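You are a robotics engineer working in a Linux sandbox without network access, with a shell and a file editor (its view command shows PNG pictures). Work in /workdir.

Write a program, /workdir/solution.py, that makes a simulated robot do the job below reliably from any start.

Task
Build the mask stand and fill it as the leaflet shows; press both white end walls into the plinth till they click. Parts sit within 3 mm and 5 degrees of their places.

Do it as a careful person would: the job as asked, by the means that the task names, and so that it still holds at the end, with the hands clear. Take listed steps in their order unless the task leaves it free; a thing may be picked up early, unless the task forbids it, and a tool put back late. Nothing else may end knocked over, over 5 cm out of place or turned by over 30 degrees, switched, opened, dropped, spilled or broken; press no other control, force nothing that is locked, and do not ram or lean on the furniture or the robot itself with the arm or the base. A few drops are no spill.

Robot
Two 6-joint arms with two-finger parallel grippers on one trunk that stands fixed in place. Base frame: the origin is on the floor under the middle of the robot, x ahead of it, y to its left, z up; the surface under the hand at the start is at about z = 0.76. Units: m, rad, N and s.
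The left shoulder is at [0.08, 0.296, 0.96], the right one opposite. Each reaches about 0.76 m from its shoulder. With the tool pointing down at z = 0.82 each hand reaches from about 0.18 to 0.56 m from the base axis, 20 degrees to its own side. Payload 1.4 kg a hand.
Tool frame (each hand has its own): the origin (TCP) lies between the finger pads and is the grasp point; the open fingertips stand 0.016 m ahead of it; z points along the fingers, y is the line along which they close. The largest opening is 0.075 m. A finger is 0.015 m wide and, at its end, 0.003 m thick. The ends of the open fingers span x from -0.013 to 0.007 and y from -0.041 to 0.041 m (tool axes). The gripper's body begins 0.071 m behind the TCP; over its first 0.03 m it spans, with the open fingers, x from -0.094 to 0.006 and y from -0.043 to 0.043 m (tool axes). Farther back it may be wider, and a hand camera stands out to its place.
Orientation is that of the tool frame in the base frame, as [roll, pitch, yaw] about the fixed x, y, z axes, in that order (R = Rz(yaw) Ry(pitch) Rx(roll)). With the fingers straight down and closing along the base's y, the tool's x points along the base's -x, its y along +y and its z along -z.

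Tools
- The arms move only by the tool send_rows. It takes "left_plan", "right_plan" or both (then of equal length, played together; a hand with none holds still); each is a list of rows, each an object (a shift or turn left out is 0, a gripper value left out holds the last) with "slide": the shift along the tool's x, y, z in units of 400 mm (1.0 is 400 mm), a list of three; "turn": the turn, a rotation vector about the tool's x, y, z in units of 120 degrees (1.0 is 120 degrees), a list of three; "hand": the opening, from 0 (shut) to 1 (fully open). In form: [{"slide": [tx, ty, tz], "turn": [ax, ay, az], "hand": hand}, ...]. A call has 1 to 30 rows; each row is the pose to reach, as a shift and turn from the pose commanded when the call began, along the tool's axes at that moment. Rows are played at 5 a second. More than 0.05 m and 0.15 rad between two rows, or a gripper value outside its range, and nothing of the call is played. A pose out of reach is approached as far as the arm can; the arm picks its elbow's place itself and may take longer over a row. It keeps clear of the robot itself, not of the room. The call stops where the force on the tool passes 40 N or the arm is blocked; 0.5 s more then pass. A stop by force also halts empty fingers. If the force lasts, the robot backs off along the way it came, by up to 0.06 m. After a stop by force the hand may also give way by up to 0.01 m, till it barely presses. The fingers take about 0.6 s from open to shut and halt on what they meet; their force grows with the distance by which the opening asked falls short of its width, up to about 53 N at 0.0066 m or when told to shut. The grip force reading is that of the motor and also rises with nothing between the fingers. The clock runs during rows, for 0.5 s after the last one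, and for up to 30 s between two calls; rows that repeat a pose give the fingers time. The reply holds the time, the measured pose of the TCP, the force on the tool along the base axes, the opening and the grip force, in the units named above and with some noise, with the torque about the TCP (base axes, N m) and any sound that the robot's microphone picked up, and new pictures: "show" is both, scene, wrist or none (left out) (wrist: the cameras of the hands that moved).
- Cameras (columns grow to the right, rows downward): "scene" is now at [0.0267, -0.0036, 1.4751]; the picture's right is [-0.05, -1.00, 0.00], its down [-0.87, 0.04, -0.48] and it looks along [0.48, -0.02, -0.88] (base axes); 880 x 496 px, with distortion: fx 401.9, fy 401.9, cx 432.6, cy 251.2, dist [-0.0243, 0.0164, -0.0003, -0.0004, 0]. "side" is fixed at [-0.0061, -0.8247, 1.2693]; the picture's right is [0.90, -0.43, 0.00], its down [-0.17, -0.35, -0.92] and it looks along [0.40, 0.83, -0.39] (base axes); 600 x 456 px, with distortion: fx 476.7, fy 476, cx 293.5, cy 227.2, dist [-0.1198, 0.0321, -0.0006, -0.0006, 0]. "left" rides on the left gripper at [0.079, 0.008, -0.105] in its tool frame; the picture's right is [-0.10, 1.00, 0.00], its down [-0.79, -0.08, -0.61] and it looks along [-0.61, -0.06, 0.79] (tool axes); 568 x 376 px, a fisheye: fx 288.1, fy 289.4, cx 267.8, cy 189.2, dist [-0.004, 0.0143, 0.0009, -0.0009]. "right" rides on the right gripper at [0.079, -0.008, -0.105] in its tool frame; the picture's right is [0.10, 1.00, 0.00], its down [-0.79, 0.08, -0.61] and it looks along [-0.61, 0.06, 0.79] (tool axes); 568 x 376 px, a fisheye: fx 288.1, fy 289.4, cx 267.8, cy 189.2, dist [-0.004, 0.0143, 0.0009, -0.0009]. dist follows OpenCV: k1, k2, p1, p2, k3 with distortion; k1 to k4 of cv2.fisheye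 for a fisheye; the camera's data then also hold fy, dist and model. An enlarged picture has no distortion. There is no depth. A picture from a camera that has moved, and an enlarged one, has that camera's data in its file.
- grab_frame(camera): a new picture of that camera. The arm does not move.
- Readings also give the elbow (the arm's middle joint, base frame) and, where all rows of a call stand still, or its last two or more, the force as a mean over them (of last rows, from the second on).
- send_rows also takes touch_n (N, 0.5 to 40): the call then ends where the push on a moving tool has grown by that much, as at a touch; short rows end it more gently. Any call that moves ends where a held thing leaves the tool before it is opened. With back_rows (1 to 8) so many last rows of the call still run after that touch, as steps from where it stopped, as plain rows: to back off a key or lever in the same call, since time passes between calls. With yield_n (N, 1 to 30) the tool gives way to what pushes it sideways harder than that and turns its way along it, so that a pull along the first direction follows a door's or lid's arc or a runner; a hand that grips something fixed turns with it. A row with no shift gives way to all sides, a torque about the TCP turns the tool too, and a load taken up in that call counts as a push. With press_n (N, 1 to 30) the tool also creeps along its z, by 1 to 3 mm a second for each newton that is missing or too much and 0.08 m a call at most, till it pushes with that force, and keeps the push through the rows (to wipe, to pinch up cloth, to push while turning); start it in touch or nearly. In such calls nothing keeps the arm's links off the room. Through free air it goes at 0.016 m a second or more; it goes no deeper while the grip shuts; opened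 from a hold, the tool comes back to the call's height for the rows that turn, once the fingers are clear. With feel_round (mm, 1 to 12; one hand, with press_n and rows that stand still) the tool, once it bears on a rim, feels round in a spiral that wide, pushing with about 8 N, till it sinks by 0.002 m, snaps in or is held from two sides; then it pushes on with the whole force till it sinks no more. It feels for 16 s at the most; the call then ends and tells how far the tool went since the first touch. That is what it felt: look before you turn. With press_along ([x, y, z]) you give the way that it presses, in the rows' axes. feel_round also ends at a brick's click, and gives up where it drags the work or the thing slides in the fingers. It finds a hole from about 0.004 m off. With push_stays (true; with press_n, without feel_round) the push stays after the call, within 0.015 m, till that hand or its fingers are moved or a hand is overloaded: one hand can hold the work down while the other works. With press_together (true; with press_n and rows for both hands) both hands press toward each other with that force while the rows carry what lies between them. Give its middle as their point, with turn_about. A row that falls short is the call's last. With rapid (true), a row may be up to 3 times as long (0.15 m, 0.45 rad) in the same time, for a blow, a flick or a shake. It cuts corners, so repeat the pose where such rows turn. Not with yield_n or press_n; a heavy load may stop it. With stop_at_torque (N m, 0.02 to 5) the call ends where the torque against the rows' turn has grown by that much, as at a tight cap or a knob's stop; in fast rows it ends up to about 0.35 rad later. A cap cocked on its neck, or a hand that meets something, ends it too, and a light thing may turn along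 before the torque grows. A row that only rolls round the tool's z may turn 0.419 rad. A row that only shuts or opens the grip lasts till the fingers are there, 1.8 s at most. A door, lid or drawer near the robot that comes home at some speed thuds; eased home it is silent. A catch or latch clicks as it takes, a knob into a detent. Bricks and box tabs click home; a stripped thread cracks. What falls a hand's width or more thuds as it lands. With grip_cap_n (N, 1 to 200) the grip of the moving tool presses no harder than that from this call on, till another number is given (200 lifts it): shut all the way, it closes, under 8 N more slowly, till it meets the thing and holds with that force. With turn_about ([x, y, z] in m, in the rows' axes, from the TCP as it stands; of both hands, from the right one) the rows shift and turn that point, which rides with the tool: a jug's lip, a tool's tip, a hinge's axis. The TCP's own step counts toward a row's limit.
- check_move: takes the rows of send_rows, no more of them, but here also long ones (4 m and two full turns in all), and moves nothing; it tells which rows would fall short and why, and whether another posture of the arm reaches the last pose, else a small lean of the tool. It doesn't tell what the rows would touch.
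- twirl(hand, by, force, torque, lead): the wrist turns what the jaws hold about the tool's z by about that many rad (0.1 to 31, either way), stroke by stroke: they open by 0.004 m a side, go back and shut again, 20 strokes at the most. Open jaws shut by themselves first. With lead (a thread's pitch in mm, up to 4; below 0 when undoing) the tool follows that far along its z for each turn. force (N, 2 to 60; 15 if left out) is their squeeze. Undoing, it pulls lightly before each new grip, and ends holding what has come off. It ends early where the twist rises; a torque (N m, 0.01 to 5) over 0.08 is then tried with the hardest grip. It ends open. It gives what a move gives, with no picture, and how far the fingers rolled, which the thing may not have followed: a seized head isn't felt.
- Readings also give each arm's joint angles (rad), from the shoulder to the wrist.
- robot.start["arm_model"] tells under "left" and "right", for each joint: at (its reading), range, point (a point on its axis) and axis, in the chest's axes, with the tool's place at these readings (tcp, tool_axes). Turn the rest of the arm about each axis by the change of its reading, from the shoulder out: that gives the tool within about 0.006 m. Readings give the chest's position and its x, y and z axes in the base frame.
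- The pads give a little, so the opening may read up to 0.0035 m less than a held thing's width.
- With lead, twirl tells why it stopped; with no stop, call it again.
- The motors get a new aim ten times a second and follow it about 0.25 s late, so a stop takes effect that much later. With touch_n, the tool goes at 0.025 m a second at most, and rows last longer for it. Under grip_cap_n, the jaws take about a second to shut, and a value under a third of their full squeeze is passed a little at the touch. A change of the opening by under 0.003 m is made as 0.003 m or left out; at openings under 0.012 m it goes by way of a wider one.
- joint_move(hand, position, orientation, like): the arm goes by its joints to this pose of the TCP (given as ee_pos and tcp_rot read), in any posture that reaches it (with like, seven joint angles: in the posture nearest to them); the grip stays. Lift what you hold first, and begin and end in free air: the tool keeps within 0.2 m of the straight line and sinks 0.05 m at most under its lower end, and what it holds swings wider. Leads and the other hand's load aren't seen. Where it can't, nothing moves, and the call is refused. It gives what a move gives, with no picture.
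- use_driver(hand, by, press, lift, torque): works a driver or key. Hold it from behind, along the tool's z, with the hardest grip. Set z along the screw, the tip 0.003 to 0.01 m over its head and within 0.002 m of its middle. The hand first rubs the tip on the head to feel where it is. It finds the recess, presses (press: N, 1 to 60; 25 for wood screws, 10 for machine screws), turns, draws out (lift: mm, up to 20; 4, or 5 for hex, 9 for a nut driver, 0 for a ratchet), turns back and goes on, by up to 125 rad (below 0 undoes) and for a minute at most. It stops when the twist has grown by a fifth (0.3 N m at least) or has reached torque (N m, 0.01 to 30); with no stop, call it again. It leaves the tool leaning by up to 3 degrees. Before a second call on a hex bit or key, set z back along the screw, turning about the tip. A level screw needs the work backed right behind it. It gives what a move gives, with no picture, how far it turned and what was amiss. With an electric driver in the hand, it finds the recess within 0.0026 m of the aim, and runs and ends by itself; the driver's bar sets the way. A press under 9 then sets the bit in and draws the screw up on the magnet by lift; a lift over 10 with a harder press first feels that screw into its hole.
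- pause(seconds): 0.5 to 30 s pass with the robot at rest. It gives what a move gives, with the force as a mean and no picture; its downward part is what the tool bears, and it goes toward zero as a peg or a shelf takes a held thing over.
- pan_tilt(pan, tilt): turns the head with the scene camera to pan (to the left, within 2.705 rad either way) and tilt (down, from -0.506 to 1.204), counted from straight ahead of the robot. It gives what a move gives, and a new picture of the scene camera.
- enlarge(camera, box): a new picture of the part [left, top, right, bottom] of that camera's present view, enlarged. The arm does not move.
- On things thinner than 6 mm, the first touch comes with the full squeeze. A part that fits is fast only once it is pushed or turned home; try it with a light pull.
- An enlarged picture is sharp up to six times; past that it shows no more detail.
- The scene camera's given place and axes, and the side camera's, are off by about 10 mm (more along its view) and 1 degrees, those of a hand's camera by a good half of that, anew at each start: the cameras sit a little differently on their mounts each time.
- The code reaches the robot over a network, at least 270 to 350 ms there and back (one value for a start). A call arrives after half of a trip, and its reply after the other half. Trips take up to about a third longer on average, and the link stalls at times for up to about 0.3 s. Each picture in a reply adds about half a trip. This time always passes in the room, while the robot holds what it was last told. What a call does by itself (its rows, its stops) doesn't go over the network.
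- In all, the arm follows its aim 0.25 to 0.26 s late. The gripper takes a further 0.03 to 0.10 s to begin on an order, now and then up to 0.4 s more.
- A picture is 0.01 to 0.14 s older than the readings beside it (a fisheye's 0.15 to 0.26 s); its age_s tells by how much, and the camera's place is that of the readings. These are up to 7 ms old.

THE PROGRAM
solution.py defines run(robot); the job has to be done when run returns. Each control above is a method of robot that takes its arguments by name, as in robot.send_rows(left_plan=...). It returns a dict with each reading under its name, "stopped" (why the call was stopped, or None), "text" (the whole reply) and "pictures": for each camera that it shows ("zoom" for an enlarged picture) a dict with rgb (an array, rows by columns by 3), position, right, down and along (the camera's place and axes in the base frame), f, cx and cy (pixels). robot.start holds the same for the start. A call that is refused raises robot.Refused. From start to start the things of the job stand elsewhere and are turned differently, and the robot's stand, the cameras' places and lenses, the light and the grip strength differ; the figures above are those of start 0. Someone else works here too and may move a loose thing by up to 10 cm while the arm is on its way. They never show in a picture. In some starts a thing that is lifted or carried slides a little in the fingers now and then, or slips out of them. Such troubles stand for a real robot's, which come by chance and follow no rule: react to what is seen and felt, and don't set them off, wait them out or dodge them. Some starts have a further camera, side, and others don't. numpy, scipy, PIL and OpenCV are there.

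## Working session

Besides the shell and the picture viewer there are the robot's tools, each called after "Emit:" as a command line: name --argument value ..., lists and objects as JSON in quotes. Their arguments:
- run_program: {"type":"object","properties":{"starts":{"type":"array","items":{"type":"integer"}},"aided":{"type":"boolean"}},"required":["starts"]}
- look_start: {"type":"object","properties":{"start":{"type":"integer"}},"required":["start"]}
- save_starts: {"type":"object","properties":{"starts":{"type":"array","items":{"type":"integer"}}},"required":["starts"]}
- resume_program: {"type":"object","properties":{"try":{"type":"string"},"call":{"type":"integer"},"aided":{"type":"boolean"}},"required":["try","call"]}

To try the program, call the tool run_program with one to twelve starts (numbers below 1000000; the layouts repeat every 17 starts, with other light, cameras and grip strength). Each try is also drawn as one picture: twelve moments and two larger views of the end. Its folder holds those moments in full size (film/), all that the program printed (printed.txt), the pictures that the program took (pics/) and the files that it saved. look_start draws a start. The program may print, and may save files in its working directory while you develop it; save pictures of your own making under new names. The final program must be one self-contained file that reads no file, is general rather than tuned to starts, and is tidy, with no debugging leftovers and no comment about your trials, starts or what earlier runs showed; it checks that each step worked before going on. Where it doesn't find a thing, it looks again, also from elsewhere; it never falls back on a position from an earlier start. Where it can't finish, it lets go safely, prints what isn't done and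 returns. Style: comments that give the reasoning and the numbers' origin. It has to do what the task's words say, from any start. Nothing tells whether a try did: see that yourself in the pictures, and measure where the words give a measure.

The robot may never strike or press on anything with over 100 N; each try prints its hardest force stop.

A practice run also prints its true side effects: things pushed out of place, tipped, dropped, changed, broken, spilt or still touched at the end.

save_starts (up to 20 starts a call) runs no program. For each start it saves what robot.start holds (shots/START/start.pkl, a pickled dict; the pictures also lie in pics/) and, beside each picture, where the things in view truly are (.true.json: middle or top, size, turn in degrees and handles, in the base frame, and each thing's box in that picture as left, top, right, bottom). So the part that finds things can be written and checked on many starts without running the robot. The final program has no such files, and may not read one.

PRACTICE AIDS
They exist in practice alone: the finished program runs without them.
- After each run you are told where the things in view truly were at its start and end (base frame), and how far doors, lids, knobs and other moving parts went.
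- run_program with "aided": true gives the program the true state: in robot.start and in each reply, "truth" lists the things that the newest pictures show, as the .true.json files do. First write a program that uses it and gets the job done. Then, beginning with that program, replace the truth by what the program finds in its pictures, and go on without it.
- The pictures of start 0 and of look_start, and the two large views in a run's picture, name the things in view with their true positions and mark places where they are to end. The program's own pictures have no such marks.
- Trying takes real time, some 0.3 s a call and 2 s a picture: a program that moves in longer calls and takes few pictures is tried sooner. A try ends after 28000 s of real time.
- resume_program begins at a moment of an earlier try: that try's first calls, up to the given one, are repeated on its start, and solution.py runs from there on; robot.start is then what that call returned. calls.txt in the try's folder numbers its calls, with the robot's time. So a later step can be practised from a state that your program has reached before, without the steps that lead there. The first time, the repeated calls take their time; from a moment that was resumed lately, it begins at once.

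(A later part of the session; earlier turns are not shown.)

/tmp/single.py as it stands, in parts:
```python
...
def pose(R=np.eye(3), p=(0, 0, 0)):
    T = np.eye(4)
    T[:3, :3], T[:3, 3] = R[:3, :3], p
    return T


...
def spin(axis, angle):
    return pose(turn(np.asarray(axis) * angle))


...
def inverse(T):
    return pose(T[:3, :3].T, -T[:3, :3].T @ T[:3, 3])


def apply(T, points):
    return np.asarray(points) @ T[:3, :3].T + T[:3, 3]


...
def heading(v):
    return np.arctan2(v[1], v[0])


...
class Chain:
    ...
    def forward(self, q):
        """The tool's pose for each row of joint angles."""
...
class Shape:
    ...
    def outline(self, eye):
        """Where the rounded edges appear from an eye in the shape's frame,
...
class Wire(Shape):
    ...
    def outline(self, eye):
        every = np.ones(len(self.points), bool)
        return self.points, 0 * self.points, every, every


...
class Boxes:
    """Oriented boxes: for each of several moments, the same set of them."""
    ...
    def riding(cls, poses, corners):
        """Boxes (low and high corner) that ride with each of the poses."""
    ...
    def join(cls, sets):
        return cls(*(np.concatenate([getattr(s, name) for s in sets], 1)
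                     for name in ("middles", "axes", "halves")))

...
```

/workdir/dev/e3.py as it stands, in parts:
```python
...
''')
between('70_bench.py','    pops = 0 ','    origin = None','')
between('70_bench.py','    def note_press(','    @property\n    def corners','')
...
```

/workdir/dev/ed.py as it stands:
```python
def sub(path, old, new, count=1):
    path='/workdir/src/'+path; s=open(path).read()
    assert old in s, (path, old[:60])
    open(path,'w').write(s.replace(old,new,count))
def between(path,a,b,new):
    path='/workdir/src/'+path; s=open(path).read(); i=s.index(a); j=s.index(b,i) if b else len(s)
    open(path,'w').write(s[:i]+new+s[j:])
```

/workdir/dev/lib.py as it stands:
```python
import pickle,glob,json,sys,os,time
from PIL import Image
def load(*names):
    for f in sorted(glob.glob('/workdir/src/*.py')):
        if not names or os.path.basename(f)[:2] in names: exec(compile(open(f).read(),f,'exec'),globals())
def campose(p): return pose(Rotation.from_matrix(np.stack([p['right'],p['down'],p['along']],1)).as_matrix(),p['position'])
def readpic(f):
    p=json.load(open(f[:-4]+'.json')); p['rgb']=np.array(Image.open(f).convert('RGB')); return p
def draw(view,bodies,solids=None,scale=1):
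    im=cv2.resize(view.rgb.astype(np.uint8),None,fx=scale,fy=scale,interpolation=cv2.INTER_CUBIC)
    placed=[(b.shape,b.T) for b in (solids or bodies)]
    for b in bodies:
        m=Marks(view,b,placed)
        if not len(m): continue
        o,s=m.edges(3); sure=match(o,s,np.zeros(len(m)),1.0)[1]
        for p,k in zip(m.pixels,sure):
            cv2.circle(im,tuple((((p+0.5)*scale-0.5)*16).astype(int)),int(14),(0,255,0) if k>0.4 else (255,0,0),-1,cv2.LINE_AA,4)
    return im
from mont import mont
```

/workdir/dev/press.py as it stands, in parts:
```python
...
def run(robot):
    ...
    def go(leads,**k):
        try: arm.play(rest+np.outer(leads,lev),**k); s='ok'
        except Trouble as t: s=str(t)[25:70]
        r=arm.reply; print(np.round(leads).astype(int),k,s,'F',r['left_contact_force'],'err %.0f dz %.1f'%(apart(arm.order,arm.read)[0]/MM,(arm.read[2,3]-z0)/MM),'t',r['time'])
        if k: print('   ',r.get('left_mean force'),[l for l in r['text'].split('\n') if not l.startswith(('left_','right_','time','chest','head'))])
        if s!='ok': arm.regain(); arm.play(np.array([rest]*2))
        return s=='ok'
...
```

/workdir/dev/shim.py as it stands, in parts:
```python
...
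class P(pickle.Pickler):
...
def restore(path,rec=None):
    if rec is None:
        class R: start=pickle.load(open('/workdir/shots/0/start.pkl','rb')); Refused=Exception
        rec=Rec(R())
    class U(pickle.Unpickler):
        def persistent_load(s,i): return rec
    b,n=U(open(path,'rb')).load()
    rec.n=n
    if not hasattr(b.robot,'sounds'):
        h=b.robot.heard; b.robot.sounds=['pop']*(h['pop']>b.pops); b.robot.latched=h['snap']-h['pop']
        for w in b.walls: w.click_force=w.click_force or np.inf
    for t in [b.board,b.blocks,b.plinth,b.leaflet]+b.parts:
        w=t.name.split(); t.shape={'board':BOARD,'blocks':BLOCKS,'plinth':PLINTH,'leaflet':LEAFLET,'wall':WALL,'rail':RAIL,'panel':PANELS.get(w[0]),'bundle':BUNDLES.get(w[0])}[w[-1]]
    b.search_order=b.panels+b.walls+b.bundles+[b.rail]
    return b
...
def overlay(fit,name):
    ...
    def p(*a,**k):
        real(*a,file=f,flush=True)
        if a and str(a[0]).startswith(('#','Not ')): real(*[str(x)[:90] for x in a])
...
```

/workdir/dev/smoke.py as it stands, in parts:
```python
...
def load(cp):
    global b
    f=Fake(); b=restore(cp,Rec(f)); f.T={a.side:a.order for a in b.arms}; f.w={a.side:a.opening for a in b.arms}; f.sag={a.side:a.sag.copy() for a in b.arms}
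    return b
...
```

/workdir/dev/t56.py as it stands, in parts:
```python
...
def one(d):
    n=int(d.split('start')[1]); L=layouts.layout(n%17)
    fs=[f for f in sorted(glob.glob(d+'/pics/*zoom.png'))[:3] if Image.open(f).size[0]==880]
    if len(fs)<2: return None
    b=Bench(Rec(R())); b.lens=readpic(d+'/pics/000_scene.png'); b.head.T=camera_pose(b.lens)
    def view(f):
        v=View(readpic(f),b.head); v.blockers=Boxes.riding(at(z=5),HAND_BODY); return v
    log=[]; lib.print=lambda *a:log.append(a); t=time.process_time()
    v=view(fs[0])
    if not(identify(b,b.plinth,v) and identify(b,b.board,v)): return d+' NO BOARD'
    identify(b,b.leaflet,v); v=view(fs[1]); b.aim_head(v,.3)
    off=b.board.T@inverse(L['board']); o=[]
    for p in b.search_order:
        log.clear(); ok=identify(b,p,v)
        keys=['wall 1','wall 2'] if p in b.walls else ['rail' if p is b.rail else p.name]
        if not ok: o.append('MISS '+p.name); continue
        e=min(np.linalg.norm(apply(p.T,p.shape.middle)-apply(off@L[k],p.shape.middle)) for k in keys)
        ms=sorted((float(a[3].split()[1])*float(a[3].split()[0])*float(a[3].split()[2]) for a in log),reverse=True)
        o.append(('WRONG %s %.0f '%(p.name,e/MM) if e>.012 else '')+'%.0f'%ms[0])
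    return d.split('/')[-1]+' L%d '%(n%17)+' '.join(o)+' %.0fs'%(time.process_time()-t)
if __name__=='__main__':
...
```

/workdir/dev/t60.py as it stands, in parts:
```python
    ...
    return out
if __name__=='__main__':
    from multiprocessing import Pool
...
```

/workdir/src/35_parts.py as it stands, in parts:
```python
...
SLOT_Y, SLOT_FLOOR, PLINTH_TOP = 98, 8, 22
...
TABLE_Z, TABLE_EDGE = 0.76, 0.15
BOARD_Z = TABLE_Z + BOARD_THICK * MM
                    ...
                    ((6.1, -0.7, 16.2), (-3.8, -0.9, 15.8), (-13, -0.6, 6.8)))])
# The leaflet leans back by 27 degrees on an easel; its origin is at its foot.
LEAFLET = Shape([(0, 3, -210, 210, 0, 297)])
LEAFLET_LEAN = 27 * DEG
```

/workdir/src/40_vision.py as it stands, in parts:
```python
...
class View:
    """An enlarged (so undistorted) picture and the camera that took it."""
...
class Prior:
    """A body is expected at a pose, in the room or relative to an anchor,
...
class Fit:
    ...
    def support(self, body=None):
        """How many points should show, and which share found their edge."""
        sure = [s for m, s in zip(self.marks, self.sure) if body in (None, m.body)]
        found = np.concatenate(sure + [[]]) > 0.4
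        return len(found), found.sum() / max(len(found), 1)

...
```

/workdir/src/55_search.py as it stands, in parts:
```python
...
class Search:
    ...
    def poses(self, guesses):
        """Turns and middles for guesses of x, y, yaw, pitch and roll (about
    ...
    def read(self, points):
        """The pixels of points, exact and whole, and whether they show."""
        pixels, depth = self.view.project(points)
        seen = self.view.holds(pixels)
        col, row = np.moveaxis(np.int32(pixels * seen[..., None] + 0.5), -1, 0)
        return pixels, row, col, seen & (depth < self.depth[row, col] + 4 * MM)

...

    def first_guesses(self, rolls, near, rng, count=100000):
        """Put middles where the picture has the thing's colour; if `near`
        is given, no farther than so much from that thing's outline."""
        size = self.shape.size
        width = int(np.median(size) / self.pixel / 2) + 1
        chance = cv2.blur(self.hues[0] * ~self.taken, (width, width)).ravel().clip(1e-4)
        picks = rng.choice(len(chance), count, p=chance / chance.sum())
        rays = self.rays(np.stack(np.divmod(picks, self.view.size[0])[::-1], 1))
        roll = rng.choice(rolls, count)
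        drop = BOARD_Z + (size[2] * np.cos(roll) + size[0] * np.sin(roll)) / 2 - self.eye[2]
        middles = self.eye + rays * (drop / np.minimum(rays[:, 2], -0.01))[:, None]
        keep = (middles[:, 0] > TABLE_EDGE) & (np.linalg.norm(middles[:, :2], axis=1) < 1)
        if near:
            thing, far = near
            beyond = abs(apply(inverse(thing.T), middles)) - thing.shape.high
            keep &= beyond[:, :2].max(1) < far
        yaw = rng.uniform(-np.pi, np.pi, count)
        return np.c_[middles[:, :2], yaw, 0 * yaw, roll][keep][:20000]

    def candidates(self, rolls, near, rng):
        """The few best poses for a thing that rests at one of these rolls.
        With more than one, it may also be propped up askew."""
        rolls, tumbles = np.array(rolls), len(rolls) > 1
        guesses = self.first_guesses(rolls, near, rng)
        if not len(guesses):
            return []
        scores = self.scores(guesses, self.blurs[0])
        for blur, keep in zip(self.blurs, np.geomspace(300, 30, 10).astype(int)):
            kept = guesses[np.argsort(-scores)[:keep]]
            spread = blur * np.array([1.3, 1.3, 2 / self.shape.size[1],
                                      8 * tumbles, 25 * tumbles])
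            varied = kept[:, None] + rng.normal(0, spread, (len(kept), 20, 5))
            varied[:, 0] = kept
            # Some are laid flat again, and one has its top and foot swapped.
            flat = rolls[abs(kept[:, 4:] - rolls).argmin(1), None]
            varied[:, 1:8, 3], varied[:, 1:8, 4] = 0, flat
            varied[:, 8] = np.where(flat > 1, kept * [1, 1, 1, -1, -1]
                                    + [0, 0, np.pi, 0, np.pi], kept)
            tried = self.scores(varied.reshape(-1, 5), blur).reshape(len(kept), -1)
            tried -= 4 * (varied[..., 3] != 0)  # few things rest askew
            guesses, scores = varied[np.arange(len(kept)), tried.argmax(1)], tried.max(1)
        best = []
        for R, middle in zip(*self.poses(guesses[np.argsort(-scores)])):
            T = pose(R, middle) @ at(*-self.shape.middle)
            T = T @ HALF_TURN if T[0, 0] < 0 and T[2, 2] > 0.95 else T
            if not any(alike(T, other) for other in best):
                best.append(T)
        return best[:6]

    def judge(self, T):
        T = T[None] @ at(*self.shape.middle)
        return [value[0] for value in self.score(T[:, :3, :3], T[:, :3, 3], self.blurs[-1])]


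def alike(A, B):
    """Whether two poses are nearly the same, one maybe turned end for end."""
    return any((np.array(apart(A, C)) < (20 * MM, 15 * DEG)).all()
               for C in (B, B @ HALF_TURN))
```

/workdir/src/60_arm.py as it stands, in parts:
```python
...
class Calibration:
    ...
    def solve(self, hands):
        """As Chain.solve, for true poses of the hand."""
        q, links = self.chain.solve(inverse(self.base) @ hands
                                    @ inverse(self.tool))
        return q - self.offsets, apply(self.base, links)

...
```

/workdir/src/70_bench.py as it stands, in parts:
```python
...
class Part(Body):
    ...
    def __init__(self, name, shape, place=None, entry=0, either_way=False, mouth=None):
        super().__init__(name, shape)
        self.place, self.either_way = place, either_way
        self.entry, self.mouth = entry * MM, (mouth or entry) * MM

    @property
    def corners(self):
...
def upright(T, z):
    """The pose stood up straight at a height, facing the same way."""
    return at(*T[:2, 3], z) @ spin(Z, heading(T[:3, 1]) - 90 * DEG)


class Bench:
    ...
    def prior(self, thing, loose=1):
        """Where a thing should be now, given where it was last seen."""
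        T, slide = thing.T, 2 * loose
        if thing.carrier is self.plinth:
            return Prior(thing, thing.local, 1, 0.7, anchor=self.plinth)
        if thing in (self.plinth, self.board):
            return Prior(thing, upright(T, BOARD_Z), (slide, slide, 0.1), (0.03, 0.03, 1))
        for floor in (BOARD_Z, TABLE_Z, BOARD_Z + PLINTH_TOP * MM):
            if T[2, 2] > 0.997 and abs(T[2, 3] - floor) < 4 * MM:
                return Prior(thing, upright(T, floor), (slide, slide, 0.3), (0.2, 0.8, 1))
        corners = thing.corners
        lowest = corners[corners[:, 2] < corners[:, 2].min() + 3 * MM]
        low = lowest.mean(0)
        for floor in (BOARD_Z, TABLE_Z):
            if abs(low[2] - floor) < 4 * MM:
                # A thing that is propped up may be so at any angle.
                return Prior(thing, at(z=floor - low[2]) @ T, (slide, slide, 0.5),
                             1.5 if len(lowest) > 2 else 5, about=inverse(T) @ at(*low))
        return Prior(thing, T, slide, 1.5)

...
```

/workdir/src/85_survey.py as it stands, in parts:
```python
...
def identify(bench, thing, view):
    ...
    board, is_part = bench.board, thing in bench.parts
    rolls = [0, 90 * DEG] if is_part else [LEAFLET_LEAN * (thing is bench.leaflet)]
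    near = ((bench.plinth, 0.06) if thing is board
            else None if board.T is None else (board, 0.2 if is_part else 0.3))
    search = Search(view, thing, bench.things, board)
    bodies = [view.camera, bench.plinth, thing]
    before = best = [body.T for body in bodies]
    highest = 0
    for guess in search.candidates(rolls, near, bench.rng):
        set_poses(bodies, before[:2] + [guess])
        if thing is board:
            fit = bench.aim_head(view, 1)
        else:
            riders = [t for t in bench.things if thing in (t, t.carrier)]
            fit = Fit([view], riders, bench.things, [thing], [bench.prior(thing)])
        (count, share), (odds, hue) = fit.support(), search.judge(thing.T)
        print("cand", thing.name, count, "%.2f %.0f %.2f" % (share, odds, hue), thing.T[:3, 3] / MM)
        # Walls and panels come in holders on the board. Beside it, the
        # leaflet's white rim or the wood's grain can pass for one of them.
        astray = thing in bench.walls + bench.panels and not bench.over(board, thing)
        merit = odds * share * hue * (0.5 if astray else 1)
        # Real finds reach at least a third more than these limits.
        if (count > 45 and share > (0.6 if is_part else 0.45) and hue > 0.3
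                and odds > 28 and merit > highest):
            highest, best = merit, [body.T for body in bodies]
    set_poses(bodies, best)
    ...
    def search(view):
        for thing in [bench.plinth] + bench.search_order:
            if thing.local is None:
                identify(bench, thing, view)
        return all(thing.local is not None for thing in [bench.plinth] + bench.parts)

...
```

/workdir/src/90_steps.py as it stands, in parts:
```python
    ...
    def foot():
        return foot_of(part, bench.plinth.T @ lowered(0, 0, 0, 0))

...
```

View /workdir/v/a.png

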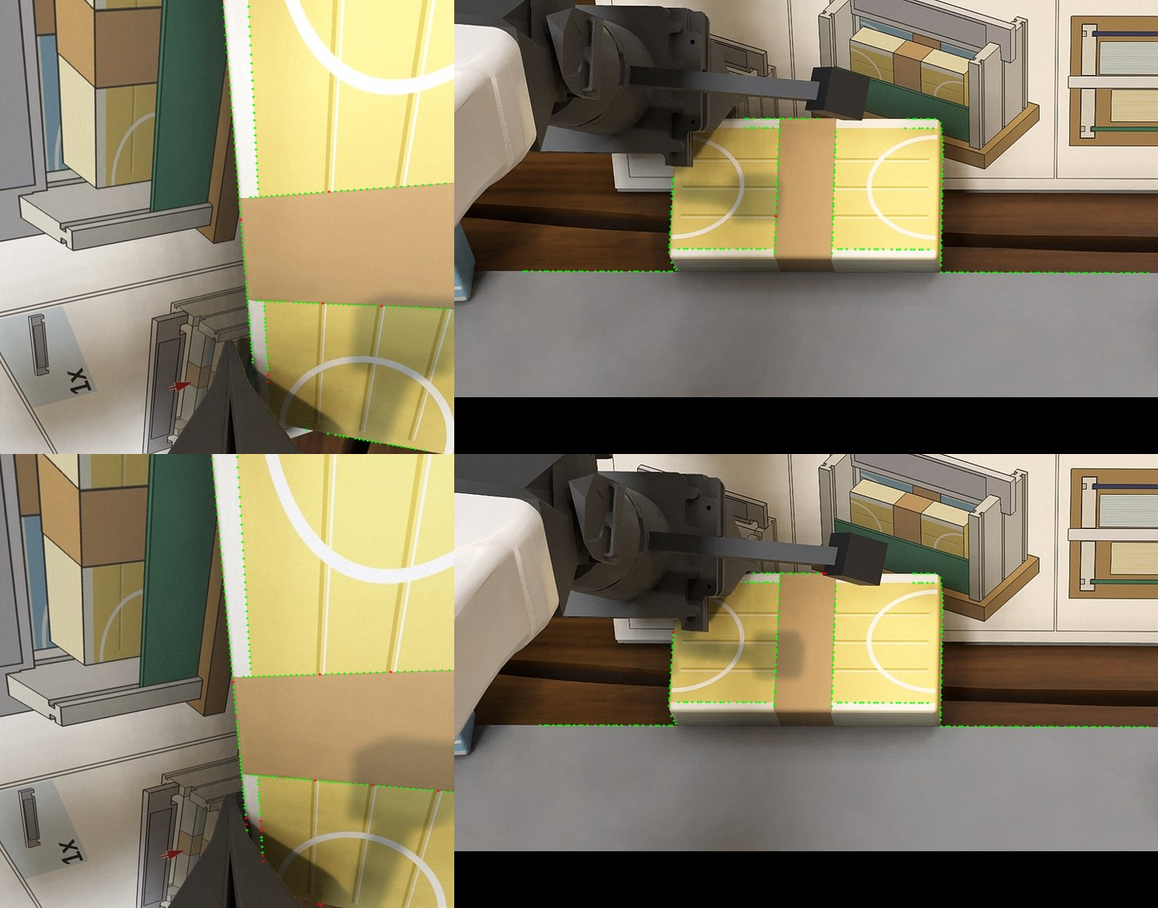

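```bash
cd /workdir/dev; cat > t63.py <<'E'
from shim import *
for f in sorted(glob.glob('/workdir/runs/05[34]*/')):
    cs=sorted(glob.glob(f+'cp_*'))
    if not cs: continue
    o=[]
    for c in (cs[0],cs[-1]):
        b=restore(c)
        if b.leaflet.T is None: o.append('none'); continue
        T=inverse(b.board.T)@b.leaflet.T
        o.append('%s %s'%((T[:3,3]/MM).round(0),Rotation.from_matrix(T[:3,:3]).as_euler('ZYX',degrees=True).round(1)))
    print(f.split('/')[-2],int(f.split('start')[1][:-1])%17,*o)
b=restore(cs[0]); c=b.left.chain
for q2 in (0.1,.15,.2,.25,.3,.35): 
    q=np.array([0,1,q2,0,1.57,0]); print(q2,np.linalg.norm(c.solve(c.forward(q))[1][0,1]-c.shoulder))
E
python3 t63.py; grep -n "leaflet\|easel" ../runs/054_start165/*.txt | grep -v cand | head -5; python3 -c "
import json,glob
for t in json.load(open(sorted(glob.glob('/workdir/shots/12/pics/*scene.true.json'))[0])): print(str(t)[:200])"
```

```text
053_start138 2 [247.   3.  -8.] [ 0.  29.7 -0.6] [247.   3.  -8.] [ 0.  29.7 -0.6]
053_start139 3 [248. -38. -10.] [-2.7 29.1  0.1] [248. -38. -10.] [-2.7 29.1  0.1]
053_start140 4 [263.   6.  -7.] [-0.1 30.5  0.9] [263.   6.  -7.] [-0.1 30.5  0.9]
053_start141 5 [260. -62. -24.] [ 3.  28.5  4.6] [249. -58.  -9.] [-4.  25.6 -0.5]
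053_start142 6 [263. -55. -15.] [ 0.6 25.6  1.6] [263. -55. -15.] [ 0.6 25.6  1.6]
053_start144 8 [271. -62.  -1.] [-3.8 27.3 -2.8] [271. -62.  -1.] [-3.8 27.3 -2.8]
053_start145 9 [243. -60.  -4.] [-0.5 28.2 -1.9] [243. -60.  -4.] [-0.5 28.2 -1.9]
053_start147 11 [256. -60. -13.] [ 3.4 24.6  1. ] [256. -60. -13.] [ 3.4 24.6  1. ]
053_start148 12 [267.  22.  -2.] [-5.5 25.5 -2.5] [272.  12.  -9.] [-3.4 25.1 -0.6]
053_start149 13 [248.  18.  -9.] [-1.4 28.3 -0.2] [252.  13.  -9.] [-1.7 25.6 -0. ]
053_start151 15 [224. -45.   1.] [ 6.5 29.6  3.3] [268. -43.  -9.] [-1.3 25.8  0.8]
053_start152 16 [255. -49.  -9.] [-3.6 31.6  0.6] [258. -50. -10.] [-4.7 30.4 -0.3]
054_start155 2 [241.  -1.  -2.] [-2.1 25.9 -2.3] [241.  -1.  -2.] [-2.1 25.9 -2.3]
054_start157 4 [266.  14. -10.] [-1.5 28.5 -0.2] [266.  14. -10.] [-1.5 28.5 -0.2]
054_start158 5 [246. -56.  -8.] [-1.9 29.9  0.6] [249. -57.  -9.] [-5.  25.5 -0.9]
054_start159 6 [250. -56.  -1.] [-5.  26.6 -2.7] [250. -56.  -1.] [-5.  26.6 -2.7]
054_start160 7 [249. -58.  -8.] [-1.7 29.4 -0.5] [249. -58.  -8.] [-1.7 29.4 -0.5]
054_start163 10 [264. -87.  -7.] [-2.  29.6 -0.9] [264. -87.  -7.] [-2.  29.6 -0.9]
054_start164 11 [245. -65.  -2.] [-1.8 28.7 -2.4] [245. -65.  -2.] [-1.8 28.7 -2.4]
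054_start165 12 [237.   7.  20.] [17.  23.5  9. ] [237.   7.  20.] [17.  23.5  9. ]
054_start168 15 [223. -45.   1.] [ 6.7 29.5  3.5] [223. -45.   1.] [ 6.7 29.5  3.5]
054_start169 16 [256. -40.  -9.] [-3.7 28.7  0.4] [258. -47.  -9.] [-3.6 25.3  0.3]
054_start185 15 [233. -44. -10.] [ 2.7 23.9  0.6] [233. -44. -10.] [ 2.7 23.9  0.6]
0.1 0.5152055881974916
0.15 0.515950217941969
0.2 0.5163725773965907
0.25 0.5164724021523973
0.3 0.5162496297151331
0.35 0.5157043995435274
time_s
things
```

```bash
cd /workdir/dev; python3 -c "
import json,glob
for s in (12,15,0):
  for t in json.load(open(sorted(glob.glob('/workdir/shots/%d/pics/*scene.true.json'%s))[0]))['things']:
    if s==12 or 'leaf' in t['name']: print(str(t)[:230])"
```

```text
{'name': 'green panel', 'centre': [0.3, 0.217, 0.794], 'size': [0.189, 0.004, 0.046], 'yaw': -90.0, 'tilt': 0, 'foot_top_z': [0.771, 0.817], 'box': [297, 261, 386, 272]}
{'name': 'orange panel', 'centre': [0.355, 0.217, 0.8], 'size': [0.189, 0.004, 0.058], 'yaw': -90.0, 'tilt': 0, 'foot_top_z': [0.771, 0.829], 'box': [300, 236, 388, 250]}
{'name': 'blue panel', 'centre': [0.41, 0.217, 0.806], 'size': [0.189, 0.004, 0.07], 'yaw': -90.0, 'tilt': 0, 'foot_top_z': [0.771, 0.841], 'box': [303, 211, 390, 230]}
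{'name': 'yellow mask bundle', 'centre': [0.612, 0.021, 0.784], 'size': [0.15, 0.032, 0.085], 'yaw': -91.0, 'tilt': 79, 'foot_top_z': [0.76, 0.808], 'box': [405, 144, 463, 178]}
{'name': 'blue mask bundle', 'centre': [0.499, 0.218, 0.817], 'size': [0.175, 0.032, 0.092], 'yaw': -111.0, 'tilt': 0, 'foot_top_z': [0.771, 0.863], 'box': [317, 164, 390, 214]}
{'name': 'header rail', 'centre': [0.607, -0.221, 0.766], 'size': [0.236, 0.012, 0.044], 'yaw': 85.0, 'tilt': 90, 'foot_top_z': [0.76, 0.772], 'box': [480, 158, 570, 181]}
{'name': 'grooved end wall', 'centre': [0.355, -0.21, 0.836], 'size': [0.014, 0.112, 0.13], 'yaw': -90.0, 'tilt': 0, 'foot_top_z': [0.771, 0.901], 'box': [525, 202, 554, 276]}
{'name': 'grooved end wall', 'centre': [0.355, -0.295, 0.836], 'size': [0.014, 0.112, 0.13], 'yaw': -90.0, 'tilt': 0, 'foot_top_z': [0.771, 0.901], 'box': [561, 203, 598, 276]}
{'name': 'mask stand plinth', 'centre': [0.375, -0.03, 0.782], 'size': [0.232, 0.128, 0.022], 'yaw': -90.0, 'tilt': 0, 'foot_top_z': [0.771, 0.793], 'box': [402, 215, 506, 270]}
{'name': 'grey parts board', 'centre': [0.415, -0.02, 0.773], 'size': [0.68, 0.31, 0.027], 'yaw': -90.0, 'tilt': 0, 'foot_top_z': [0.76, 0.787], 'box': [298, 177, 602, 295]}
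{'name': 'wet wipe pack', 'centre': [0.334, 0.488, 0.785], 'size': [0.192, 0.1, 0.05], 'yaw': -40.0, 'tilt': 0, 'foot_top_z': [0.76, 0.81], 'box': [201, 211, 277, 290]}
{'name': 'kitchen scale tare button', 'centre': [0.554, -0.555, 0.779], 'handles': [[0.554, -0.555, 0.781]], 'moves': 'slides', 'axis': [0.0, 0.0, -1.0], 'now': -0.0, 'shut_open': [0.0, 0.002], 'box': [654, 182, 661, 189]}
{'name': 'travel wipe sachet', 'centre': [0.353, 0.538, 0.815], 'size': [0.144, 0.1, 0.012], 'yaw': -78.0, 'tilt': 180, 'foot_top_z': [0.809, 0.822], 'box': [188, 214, 239, 258]}
{'name': 'wet wipe pack', 'centre': [0.502, 0.509, 0.836], 'size': [0.192, 0.1, 0.05], 'yaw': -7.0, 'tilt': 4, 'foot_top_z': [0.805, 0.866], 'box': [192, 150, 266, 214]}
{'name': 'wet wipe pack', 'centre': [0.414, 0.559, 0.785], 'size': [0.192, 0.1, 0.05], 'yaw': -37.0, 'tilt': 0, 'foot_top_z': [0.76, 0.809], 'box': [184, 198, 257, 221]}
{'name': 'kitchen scale', 'centre': [0.64, -0.5, 0.769], 'size': [0.17, 0.22, 0.018], 'yaw': -90.0, 'tilt': 0, 'foot_top_z': [0.76, 0.778], 'box': [590, 129, 662, 195]}
```

```bash
cd /workdir/dev; cat > t64.py <<'E'
from shim import *
def one(f):
    cs=sorted(glob.glob(f+'cp_*'))
    if not cs: return
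    b=restore(cs[0]); fs=[x for x in sorted(glob.glob(f+'/pics/*zoom.png'))[:3] if Image.open(x).size[0]==880]
    v=View(readpic(fs[0]),b.head); v.blockers=Boxes.riding(at(z=5),HAND_BODY); L=b.leaflet; best=(0,)
    T0=L.T
    for dx in (-.02,0,.02):
      for yaw in (T0,b.board.T):
        L.T=at(*(T0[:2,3]+[dx,0]),TABLE_Z)@spin(Z,heading(yaw[:3,1])-90*DEG)@spin(Y,26*DEG)
        for mm,deg in ((10,3),(3,1)):
            fit=Fit([v],[L],b.things,[L],[Prior(L,L.T,(mm,mm,.1),(.02,deg/2,deg),about=spin(Y,-26*DEG))],100)
        n,s=fit.support()
        if s>best[0]: best=(s,n,L.T,fit)
    T=inverse(b.board.T)@best[2]; overlay(best[3],'/tmp/lf_'+f.split('start')[1][:-1])
    return '%s L%d %.2f %d %s %s'%(f.split('/')[-2],int(f.split('start')[1][:-1])%17,*best[:2],(T[:3,3]/MM).round(0),Rotation.from_matrix(T[:3,:3]).as_euler('ZYX',degrees=True).round(1))
from multiprocessing import Pool
for x in sorted((x for x in Pool(2).map(one,sorted(glob.glob('/workdir/runs/05[34]*/'))) if x),key=lambda x:x.split()[1]): print(x)
E
python3 t64.py
```

```text
054_start163 L10 0.97 86 [267. -87. -11.] [-0.8 27.2 -0. ]
053_start147 L11 0.90 79 [240. -63. -10.] [ 2.  26.2 -0. ]
054_start164 L11 0.88 129 [255. -65. -10.] [ 1.6 24.3 -0. ]
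053_start148 L12 0.91 113 [254.  16. -10.] [-2.1 24.5 -0. ]
054_start165 L12 0.92 110 [255.  16. -10.] [-1.9 24.4  0. ]
053_start149 L13 0.91 118 [253.  13. -11.] [-1.1 24.6  0. ]
053_start151 L15 0.88 97 [242. -40. -10.] [ 0.  23.9  0.1]
054_start168 L15 0.91 115 [241. -41. -10.] [-0.  24.3  0.1]
054_start185 L15 0.96 109 [241. -41. -10.] [-0.1 24.7 -0. ]
053_start152 L16 0.95 152 [259. -40. -10.] [-4.2 28.2 -0. ]
054_start169 L16 0.90 135 [254. -51. -11.] [-1.6 25.7  0. ]
053_start138 L2 0.91 123 [252.  -1. -10.] [ 0.4 24.2 -0. ]
054_start155 L2 0.90 117 [252.  -0. -10.] [ 0.5 24.3 -0. ]
053_start139 L3 0.89 113 [244. -50. -10.] [ 0.  26.3 -0. ]
053_start140 L4 0.83 115 [267.   9. -10.] [-1.4 24.3  0. ]
054_start157 L4 0.88 99 [259.   4. -10.] [ 1.5 25.5 -0. ]
053_start141 L5 0.84 112 [253. -58. -11.] [-2.9 24.1  0.1]
054_start158 L5 0.82 120 [253. -58. -10.] [-3.2 24.2  0. ]
053_start142 L6 0.92 132 [263. -58. -10.] [-1.5 24.3  0. ]
054_start159 L6 0.91 148 [261. -58. -10.] [-1.5 24.2 -0. ]
054_start160 L7 0.86 123 [257. -60. -11.] [-1.5 24.5 -0. ]
053_start144 L8 0.86 119 [277. -70. -10.] [ 2.9 23.8 -0.1]
053_start145 L9 0.89 139 [252. -59. -10.] [ 2. 25. -0.]
```

```bash
cd /workdir/dev; python3 - <<'E'
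from ed import *
sub('35_parts.py','''# The leaflet leans back by 27 degrees on an easel; its origin is at its foot.''','''# The leaflet leans back on an easel; its origin is at its foot.''')
sub('35_parts.py','LEAFLET_LEAN = 27 * DEG','LEAFLET_LEAN = 24.4 * DEG')
sub('70_bench.py','''        for floor in (BOARD_Z, TABLE_Z, BOARD_Z + PLINTH_TOP * MM):
''','''        if thing is self.leaflet:
            return Prior(thing, upright(T, TABLE_Z) @ spin(Y, LEAFLET_LEAN), (slide, slide, 0.1),
                         (0.03, 0.1, 1), about=spin(Y, -LEAFLET_LEAN))
        for floor in (BOARD_Z, TABLE_Z, BOARD_Z + PLINTH_TOP * MM):
''')
sub('70_bench.py','''        self.entry, self.mouth = entry * MM, (mouth or entry) * MM
''','''        self.entry, self.mouth = entry * MM, (mouth or entry) * MM
        self.refuted = []  # poses at which a closer look didn't find it
''')
sub('55_search.py','''    def first_guesses(self, rolls, near, rng, count=100000):
        """Put middles where the picture has the thing's colour; if `near`
        is given, no farther than so much from that thing's outline."""''','''    def first_guesses(self, roll, near, rng, count=100000):
        """Put middles where the picture has the thing's colour; if `near`
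        is given, no farther than so much from that thing's outline. Half of
        the guesses for a lying thing have it propped up, by up to 35 degrees."""''')
sub('55_search.py','''        roll = rng.choice(rolls, count)
''','''        roll -= (roll > 1) * rng.uniform(-35, 35, count).clip(0) * DEG
''')
sub('55_search.py','[keep][:20000]','[keep][:14000]')
between('55_search.py','    def candidates(self','    def judge','''    def candidates(self, roll, tumbles, near, rng):
        """The few best poses for a thing that rests at this roll or, if it
        tumbles, somewhat askew."""
        guesses = self.first_guesses(roll, near, rng)
        if not len(guesses):
            return []
        scores = self.scores(guesses, self.blurs[0])
        for blur, keep in zip(self.blurs, np.geomspace(200, 20, 10).astype(int)):
            kept = guesses[np.argsort(-scores)[:keep]]
            spread = blur * np.array([1.3, 1.3, 2 / self.shape.size[1],
                                      8 * tumbles, 25 * tumbles])
            varied = kept[:, None] + rng.normal(0, spread, (len(kept), 20, 5))
            # Some are set level again, and one has its top and foot swapped.
            varied[:, 1:13, 3], varied[:, 1:8, 4] = 0, roll
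            varied[:, 0] = kept
            if roll > 1:
                varied[:, -1] = kept * [1, 1, 1, -1, -1] + [0, 0, np.pi, 0, np.pi]
            tried = self.scores(varied.reshape(-1, 5), blur).reshape(len(kept), -1)
            tried -= 4 * (varied[..., 3:] != (0, roll)).any(2)  # few things rest askew
            guesses, scores = varied[np.arange(len(kept)), tried.argmax(1)], tried.max(1)
        best = []
        for R, middle in zip(*self.poses(guesses[np.argsort(-scores)])):
            T = pose(R, middle) @ at(*-self.shape.middle)
            T = T @ HALF_TURN if T[0, 0] < 0 and T[2, 2] > 0.95 else T
            if not any(alike(T, other) for other in best):
                best.append(T)
        return best[:4]

''')
sub('85_survey.py','''    for guess in search.candidates(rolls, near, bench.rng):
''','''    for guess in sum((search.candidates(roll, is_part, near, bench.rng) for roll in rolls), []):
''')
sub('85_survey.py','''        print("cand", thing.name''','''        if any(alike(thing.T, T) for T in thing.refuted):
            odds /= 2
        print("cand", thing.name''')
sub('85_survey.py','''thing.T[:3, 3] / MM)
''','''thing.T[:3, 3] / MM, "%.2f" % thing.T[2, 2])
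''')
s=open('shim.py').read()
s=s.replace("    b.search_order=b.panels","    for t in [b.board,b.blocks,b.plinth,b.leaflet]+b.parts: t.__dict__.setdefault('refuted',[])\n    b.search_order=b.panels")
open('shim.py','w').write(s)
s=open('t56.py').read()
s=s.replace("""    off=b.board.T""","""    lf=None if b.leaflet.T is None else inverse(b.board.T)@b.leaflet.T; lf=lf if lf is None else '%s %.0f'%((lf[:2,3]/MM).round(),heading(lf[:3,1])/DEG-90)
    off=b.board.T""").replace("""+' %.0fs'%""","""+' leaflet %s'%lf+' %.0fs'%""")
s=s.replace("""o.append('MISS '+p.name); continue""","""o.append('MISS '+p.name); continue""").replace("""+'%.0f'%ms[0])""","""+'%.0f'%ms[0]+'_'*(p.T[2,2]<.7))""")
open('t56.py','w').write(s)
E
nohup python3 t56.py > t56.out 2>&1 &
sleep 1; cat > t65.py <<'E'
from shim import *
C=pickle.load(open('cands.pkl','rb')); print(len(C),Counter((c['kind'],c['name'].split()[1]) for c in C))
def err(c,T):
    m=apply(T,c['middle']); return np.linalg.norm(m-apply(c['right'],c['middle']))/MM, np.linalg.norm(m-c['true'])/MM
for kind in ('stay','real','slide'):
  for nm in ('wall','panel','bundle','rail'):
    cs=[c for c in C if c['kind']==kind and nm in c['name'] and all(c['cs'])]
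    if not cs: continue
    best=np.array([min(err(c,k['T'])[0] for k in c['cs']) for c in cs]); rt=np.array([err(c,c['right'])[1] for c in cs]); st=np.array([err(c,c['cs'][0]['T'])[1] for c in cs])
    print(kind,nm,len(cs),'oracle',np.percentile(best,[50,90,100]),'right vs true',np.percentile(rt,[50,90,100]),'cand0 vs true',np.percentile(st,[50,90,100]))
E
python3 t65.py
```

```text
708 Counter({('slide', 'panel'): 125, ('stay', 'panel'): 122, ('slide', 'wall'): 103, ('slide', 'bundle'): 93, ('stay', 'wall'): 90, ('stay', 'bundle'): 74, ('slide', 'rail'): 33, ('stay', 'rail'): 30, ('real', 'bundle'): 19, ('real', 'wall'): 13, ('real', 'panel'): 3, ('real', 'rail'): 3})
stay wall 90 oracle [0.   0.05 4.36] right vs true [0.89 2.79 4.86] cand0 vs true [0.88 2.81 4.86]
stay panel 122 oracle [0.   0.01 0.17] right vs true [1.28 2.19 7.29] cand0 vs true [1.27 2.2  7.45]
stay bundle 74 oracle [0.   0.1  2.04] right vs true [1.43 3.07 7.17] cand0 vs true [1.45 3.09 4.55]
stay rail 30 oracle [0.   0.01 1.28] right vs true [1.3  2.62 4.64] cand0 vs true [1.3  2.31 4.64]
real wall 13 oracle [ 0.12 12.53 16.54] right vs true [1.62 6.55 6.99] cand0 vs true [ 6.38 17.64 22.85]
real panel 3 oracle [0.04 0.46 0.56] right vs true [1.24 1.45 1.5 ] cand0 vs true [ 2.97 22.56 27.46]
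real bundle 19 oracle [0.05 2.79 5.86] right vs true [1.9  4.64 4.9 ] cand0 vs true [ 3.48  9.43 11.21]
real rail 3 oracle [0.02 1.07 1.33] right vs true [1.65 2.03 2.12] cand0 vs true [7.78 9.35 9.75]
slide wall 103 oracle [0.02 2.06 7.7 ] right vs true [0.94 2.9  6.99] cand0 vs true [18.14 25.73 29.98]
slide panel 125 oracle [0.01 0.05 1.57] right vs true [1.27 2.19 7.29] cand0 vs true [21.32 28.51 31.81]
slide bundle 93 oracle [0.02 0.43 4.5 ] right vs true [1.5  3.6  7.17] cand0 vs true [20.05 25.93 32.86]
slide rail 33 oracle [0.02 0.22 3.76] right vs true [1.31 2.53 4.64] cand0 vs true [16.93 28.69 30.02]
```

```bash
cd /workdir/dev; cat > t66.py <<'E'
from shim import *
C=[c for c in pickle.load(open('cands.pkl','rb')) if all(c['cs'])]
def err(c,T):
    m=apply(T,c['middle']); return min(np.linalg.norm(m-apply(c['right'],c['middle']))/MM, np.linalg.norm(m-c['true'])/MM)
def evidence(k,d,px,prior,mode):
    w=np.minimum(abs(k['J']@d)/px,1)**2
    s=(k['sure']>.4)*1. if mode&1 else k['sure']
    if mode&2: # per view
        return np.mean([((w*s)[k['view']==v].sum()+prior*.5)/(w[k['view']==v].sum()+prior) for v in (0,1)])
    return ((w*s).sum()+prior*.5)/(w.sum()+prior)
def pairwise_rule(px,margin,prior,mode,tot=0,order=range(1,6)):
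    def f(c):
        best=c['cs'][0]
        for i in order:
            k=c['cs'][i]; d=gap(best['T'],k['T'])
            if evidence(k,d,px,prior,mode)+tot*k['sure'].mean()>evidence(best,d,px,prior,mode)+tot*best['sure'].mean()+margin*(1 if best is c['cs'][0] else .3): best=k
        return best['T']
    return f
def simple(margin,kind):
    def f(c):
        sc=[(k['sure']>.4).mean() if kind==0 else k['sure'].mean() if kind==1 else (k['sure']-.4).sum()/len(c['cs'][0]['sure']) for k in c['cs']]
        sc[0]+=margin; return c['cs'][np.argmax(sc)]['T']
    return f
def report(name,f):
    e=np.array([err(c,f(c)) for c in C]); o=[]
    for kind in('stay','real','slide'):
        m=np.array([c['kind']==kind for c in C]); w=np.array(['wall' in c['name'] for c in C]); o.append('%s >3: %d >6: %d (wall %d) /%d'%(kind,(e[m]>3).sum(),(e[m]>6).sum(),(e[m&w]>6).sum(),m.sum()))
    print(name,' | '.join(o)); return e
if __name__=='__main__':
    report('oracle',lambda c:min((k['T'] for k in c['cs']),key=lambda T:err(c,T)))
    for m in (.01,.03,.06):
        for k in (0,1,2): report(f'simple {m} {k}',simple(m,k))
    for px in (3,8):
      for mode in (0,1,2):
        for margin in (.05,.1,.2): report(f'pair px{px} mode{mode} m{margin}',pairwise_rule(px,margin,10,mode))
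E
python3 t66.py
```

```text
oracle stay >3: 0 >6: 0 (wall 0) /316 | real >3: 8 >6: 4 (wall 4) /38 | slide >3: 9 >6: 1 (wall 1) /354
simple 0.01 0 stay >3: 11 >6: 6 (wall 6) /316 | real >3: 9 >6: 6 (wall 6) /38 | slide >3: 23 >6: 15 (wall 13) /354
simple 0.01 1 stay >3: 10 >6: 6 (wall 6) /316 | real >3: 10 >6: 6 (wall 5) /38 | slide >3: 23 >6: 14 (wall 14) /354
simple 0.01 2 stay >3: 6 >6: 3 (wall 2) /316 | real >3: 9 >6: 6 (wall 5) /38 | slide >3: 20 >6: 9 (wall 9) /354
simple 0.03 0 stay >3: 8 >6: 4 (wall 4) /316 | real >3: 9 >6: 5 (wall 5) /38 | slide >3: 24 >6: 17 (wall 14) /354
simple 0.03 1 stay >3: 9 >6: 5 (wall 5) /316 | real >3: 9 >6: 5 (wall 5) /38 | slide >3: 25 >6: 17 (wall 17) /354
simple 0.03 2 stay >3: 6 >6: 3 (wall 2) /316 | real >3: 9 >6: 5 (wall 5) /38 | slide >3: 21 >6: 12 (wall 12) /354
simple 0.06 0 stay >3: 5 >6: 2 (wall 2) /316 | real >3: 9 >6: 5 (wall 5) /38 | slide >3: 28 >6: 20 (wall 17) /354
simple 0.06 1 stay >3: 4 >6: 2 (wall 2) /316 | real >3: 10 >6: 5 (wall 5) /38 | slide >3: 34 >6: 24 (wall 22) /354
simple 0.06 2 stay >3: 3 >6: 2 (wall 1) /316 | real >3: 11 >6: 5 (wall 5) /38 | slide >3: 28 >6: 17 (wall 17) /354
pair px3 mode0 m0.05 stay >3: 5 >6: 3 (wall 3) /316 | real >3: 11 >6: 6 (wall 5) /38 | slide >3: 20 >6: 13 (wall 12) /354
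pair px3 mode0 m0.1 stay >3: 4 >6: 2 (wall 2) /316 | real >3: 12 >6: 6 (wall 5) /38 | slide >3: 22 >6: 16 (wall 14) /354
pair px3 mode0 m0.2 stay >3: 2 >6: 0 (wall 0) /316 | real >3: 14 >6: 8 (wall 5) /38 | slide >3: 46 >6: 36 (wall 25) /354
pair px3 mode1 m0.05 stay >3: 6 >6: 3 (wall 3) /316 | real >3: 10 >6: 6 (wall 6) /38 | slide >3: 20 >6: 11 (wall 10) /354
pair px3 mode1 m0.1 stay >3: 6 >6: 3 (wall 3) /316 | real >3: 11 >6: 5 (wall 5) /38 | slide >3: 20 >6: 12 (wall 10) /354
pair px3 mode1 m0.2 stay >3: 3 >6: 1 (wall 1) /316 | real >3: 13 >6: 7 (wall 5) /38 | slide >3: 29 >6: 20 (wall 16) /354
pair px3 mode2 m0.05 stay >3: 5 >6: 2 (wall 1) /316 | real >3: 11 >6: 5 (wall 4) /38 | slide >3: 18 >6: 12 (wall 11) /354
pair px3 mode2 m0.1 stay >3: 3 >6: 1 (wall 1) /316 | real >3: 11 >6: 5 (wall 4) /38 | slide >3: 24 >6: 18 (wall 15) /354
pair px3 mode2 m0.2 stay >3: 1 >6: 0 (wall 0) /316 | real >3: 16 >6: 9 (wall 5) /38 | slide >3: 63 >6: 55 (wall 36) /354
pair px8 mode0 m0.05 stay >3: 6 >6: 2 (wall 1) /316 | real >3: 11 >6: 5 (wall 4) /38 | slide >3: 19 >6: 12 (wall 11) /354
pair px8 mode0 m0.1 stay >3: 4 >6: 1 (wall 1) /316 | real >3: 14 >6: 8 (wall 5) /38 | slide >3: 23 >6: 13 (wall 11) /354
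pair px8 mode0 m0.2 stay >3: 2 >6: 0 (wall 0) /316 | real >3: 14 >6: 8 (wall 5) /38 | slide >3: 30 >6: 19 (wall 13) /354
pair px8 mode1 m0.05 stay >3: 7 >6: 3 (wall 2) /316 | real >3: 10 >6: 5 (wall 4) /38 | slide >3: 21 >6: 12 (wall 10) /354
pair px8 mode1 m0.1 stay >3: 6 >6: 2 (wall 1) /316 | real >3: 13 >6: 7 (wall 5) /38 | slide >3: 22 >6: 13 (wall 11) /354
pair px8 mode1 m0.2 stay >3: 3 >6: 1 (wall 1) /316 | real >3: 13 >6: 7 (wall 5) /38 | slide >3: 24 >6: 14 (wall 11) /354
pair px8 mode2 m0.05 stay >3: 5 >6: 2 (wall 1) /316 | real >3: 12 >6: 6 (wall 4) /38 | slide >3: 20 >6: 13 (wall 11) /354
pair px8 mode2 m0.1 stay >3: 3 >6: 1 (wall 1) /316 | real >3: 13 >6: 7 (wall 4) /38 | slide >3: 23 >6: 13 (wall 11) /354
pair px8 mode2 m0.2 stay >3: 1 >6: 0 (wall 0) /316 | real >3: 15 >6: 8 (wall 5) /38 | slide >3: 60 >6: 50 (wall 33) /354
```

```bash
cd /workdir/dev; cat > t67.py <<'E'
from t66 import *
e=report('x',pairwise_rule(8,.07,10,2))
for c,x in zip(C,e):
    if x>5: print(c['f'][14:],c['kind'],c['name'],c['caller'],'err %.0f'%x,'cand errs',[round(err(c,k['T'])) for k in c['cs']],'share',' '.join('%.2f/%.2f'%tuple((k['sure'][k['view']==v]>.4).mean() for v in (0,1)) for k in c['cs']),[int((c['cs'][0]['view']==v).sum()) for v in (0,1)])
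E
python3 t67.py 2>/dev/null
```

```text
x stay >3: 4 >6: 2 (wall 1) /316 | real >3: 12 >6: 6 (wall 4) /38 | slide >3: 20 >6: 12 (wall 10) /354
054_start155/d044.pkl slide left wall look err 7 cand errs [7, 4, 0, 1, 9, 34] share 0.88/0.69 0.88/0.79 0.85/0.81 0.81/0.82 0.78/0.53 0.76/0.56 [281, 13]
054_start155/d055.pkl slide left wall look err 10 cand errs [24, 17, 11, 10, 0, 3] share 0.82/0.72 0.85/0.94 0.85/0.94 0.86/0.94 0.86/0.86 0.81/0.81 [261, 83]
054_start157/d037.pkl slide left wall look err 20 cand errs [20, 22, 14, 6, 0, 9] share 0.94/0.44 0.79/0.67 0.80/nan 0.84/nan 0.88/nan 0.91/nan [302, 9]
054_start157/d052.pkl slide left wall look err 21 cand errs [21, 22, 12, 4, 0, 11] share 0.96/0.44 0.95/0.44 0.83/nan 0.85/nan 0.89/nan 0.89/nan [301, 9]
054_start157/d058.pkl real left wall look err 6 cand errs [17, 18, 11, 6, 7, 16] share 0.70/nan 0.84/nan 0.91/nan 0.99/nan 0.95/nan 0.90/nan [294, 0]
054_start157/d092.pkl slide right wall look err 8 cand errs [21, 25, 8, 7, 5, 5] share 0.57/0.22 0.65/0.44 0.78/0.33 0.79/0.30 0.70/0.46 0.71/0.47 [288, 51]
054_start157/d449.pkl real blue bundle look_at_load err 11 cand errs [0, 0, 0, 11, 11, 39] share 0.79/0.59 0.80/0.53 0.79/0.53 0.70/0.80 0.72/0.80 0.65/0.55 [196, 86]
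054_start159/d072.pkl slide left wall look err 16 cand errs [26, 16, 13, 5, 3, 7] share 0.70/0.74 0.67/0.85 0.61/0.94 0.72/0.84 0.78/0.87 0.79/0.83 [351, 95]
054_start159/d447.pkl stay blue bundle look_at_load err 6 cand errs [0, 6, 6, 6, 6, 6] share 0.25/0.77 0.96/0.79 0.96/0.79 0.95/0.79 0.96/0.78 0.51/0.75 [63, 257]
054_start159/d447.pkl slide blue bundle look_at_load err 6 cand errs [19, 0, 6, 6, 6, 6] share 0.66/0.58 0.29/0.77 0.96/0.79 0.96/0.79 0.96/0.78 0.96/0.78 [53, 242]
054_start160/d336.pkl slide yellow bundle look_at_load err 12 cand errs [24, 8, 12, 12, 2, 1] share 0.43/0.45 0.23/0.85 0.46/0.77 0.46/0.74 0.73/0.52 0.71/0.51 [163, 214]
054_start163/d342.pkl slide blue bundle look err 22 cand errs [22, 0, 0, 0, 0, 0] share 0.38/0.51 0.40/0.95 0.40/0.94 0.38/0.94 0.38/0.94 0.38/0.94 [81, 206]
054_start164/d356.pkl real yellow bundle look_at_load err 6 cand errs [6, 6, 6, 7, 18, 34] share 0.95/0.75 0.96/0.75 0.95/0.75 0.82/0.82 0.40/0.69 0.43/0.57 [173, 381]
054_start164/d356.pkl slide yellow bundle look_at_load err 6 cand errs [6, 4, 6, 6, 6, 6] share 0.27/0.71 0.61/0.81 0.95/0.75 0.95/0.75 0.95/0.75 0.96/0.75 [151, 403]
054_start168/d035.pkl stay left wall look err 18 cand errs [1, 6, 8, 18, 24, 32] share 0.89/0.17 0.94/0.24 0.96/0.40 0.94/1.00 0.96/nan 0.95/nan [171, 6]
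054_start168/d035.pkl slide left wall look err 6 cand errs [14, 11, 6, 6, 12, 18] share 0.91/0.10 0.92/0.08 0.93/0.24 0.94/0.40 0.95/0.00 0.94/1.00 [285, 31]
054_start168/d038.pkl real left wall look err 10 cand errs [11, 10, 23, 23, 34, 34] share 0.89/0.40 0.90/0.41 0.91/0.59 0.91/0.59 0.93/0.45 0.93/0.47 [294, 120]
054_start168/d053.pkl real left wall look err 19 cand errs [19, 17, 25, 35, 45, 52] share 0.92/0.39 0.92/0.42 0.91/0.50 0.91/nan 0.84/nan 0.82/nan [303, 18]
054_start169/d085.pkl slide left wall look err 7 cand errs [7, 0, 3, 6, 22, 25] share 0.68/0.82 0.59/0.96 0.71/0.72 0.54/0.97 0.67/0.63 0.59/0.70 [303, 90]
054_start169/d102.pkl slide left wall look err 8 cand errs [7, 5, 8, 11, 14, 19] share 0.61/0.56 0.58/0.95 0.76/0.37 0.73/0.23 0.74/0.16 0.69/0.17 [260, 68]
054_start169/d546.pkl real header rail look_at_load err 7 cand errs [7, 0, 0, 0, 16, 17] share 0.53/0.67 0.61/0.90 0.62/0.90 0.60/0.90 0.53/0.48 0.53/0.45 [144, 303]
054_start185/d089.pkl slide left wall look err 6 cand errs [18, 18, 6, 6, 5, 13] share 0.90/0.07 0.90/0.11 0.93/0.36 0.93/0.36 0.93/nan 0.92/nan [304, 27]
054_start185/d093.pkl slide left wall look err 7 cand errs [26, 31, 11, 7, 8, 10] share 0.77/0.46 0.89/0.31 0.91/0.31 0.91/0.35 0.91/0.52 0.91/0.54 [282, 119]
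054_start185/d107.pkl real left wall look err 13 cand errs [13, 13, 21, 32, 37, 44] share 0.91/0.50 0.90/0.67 0.89/nan 0.96/nan 0.96/nan 0.91/nan [309, 6]
054_start185/d373.pkl stay blue bundle look_at_load err 10 cand errs [0, 3, 3, 10, 18, 30] share 0.86/0.55 0.77/0.66 0.77/0.67 0.48/0.74 0.57/0.66 0.49/0.57 [111, 208]
054_start185/d408.pkl real blue bundle look err 5 cand errs [5, 2, 5, 17, 19, 21] share 0.87/0.45 0.54/0.75 0.88/0.45 0.45/0.72 0.40/0.75 0.29/0.81 [152, 247]
```

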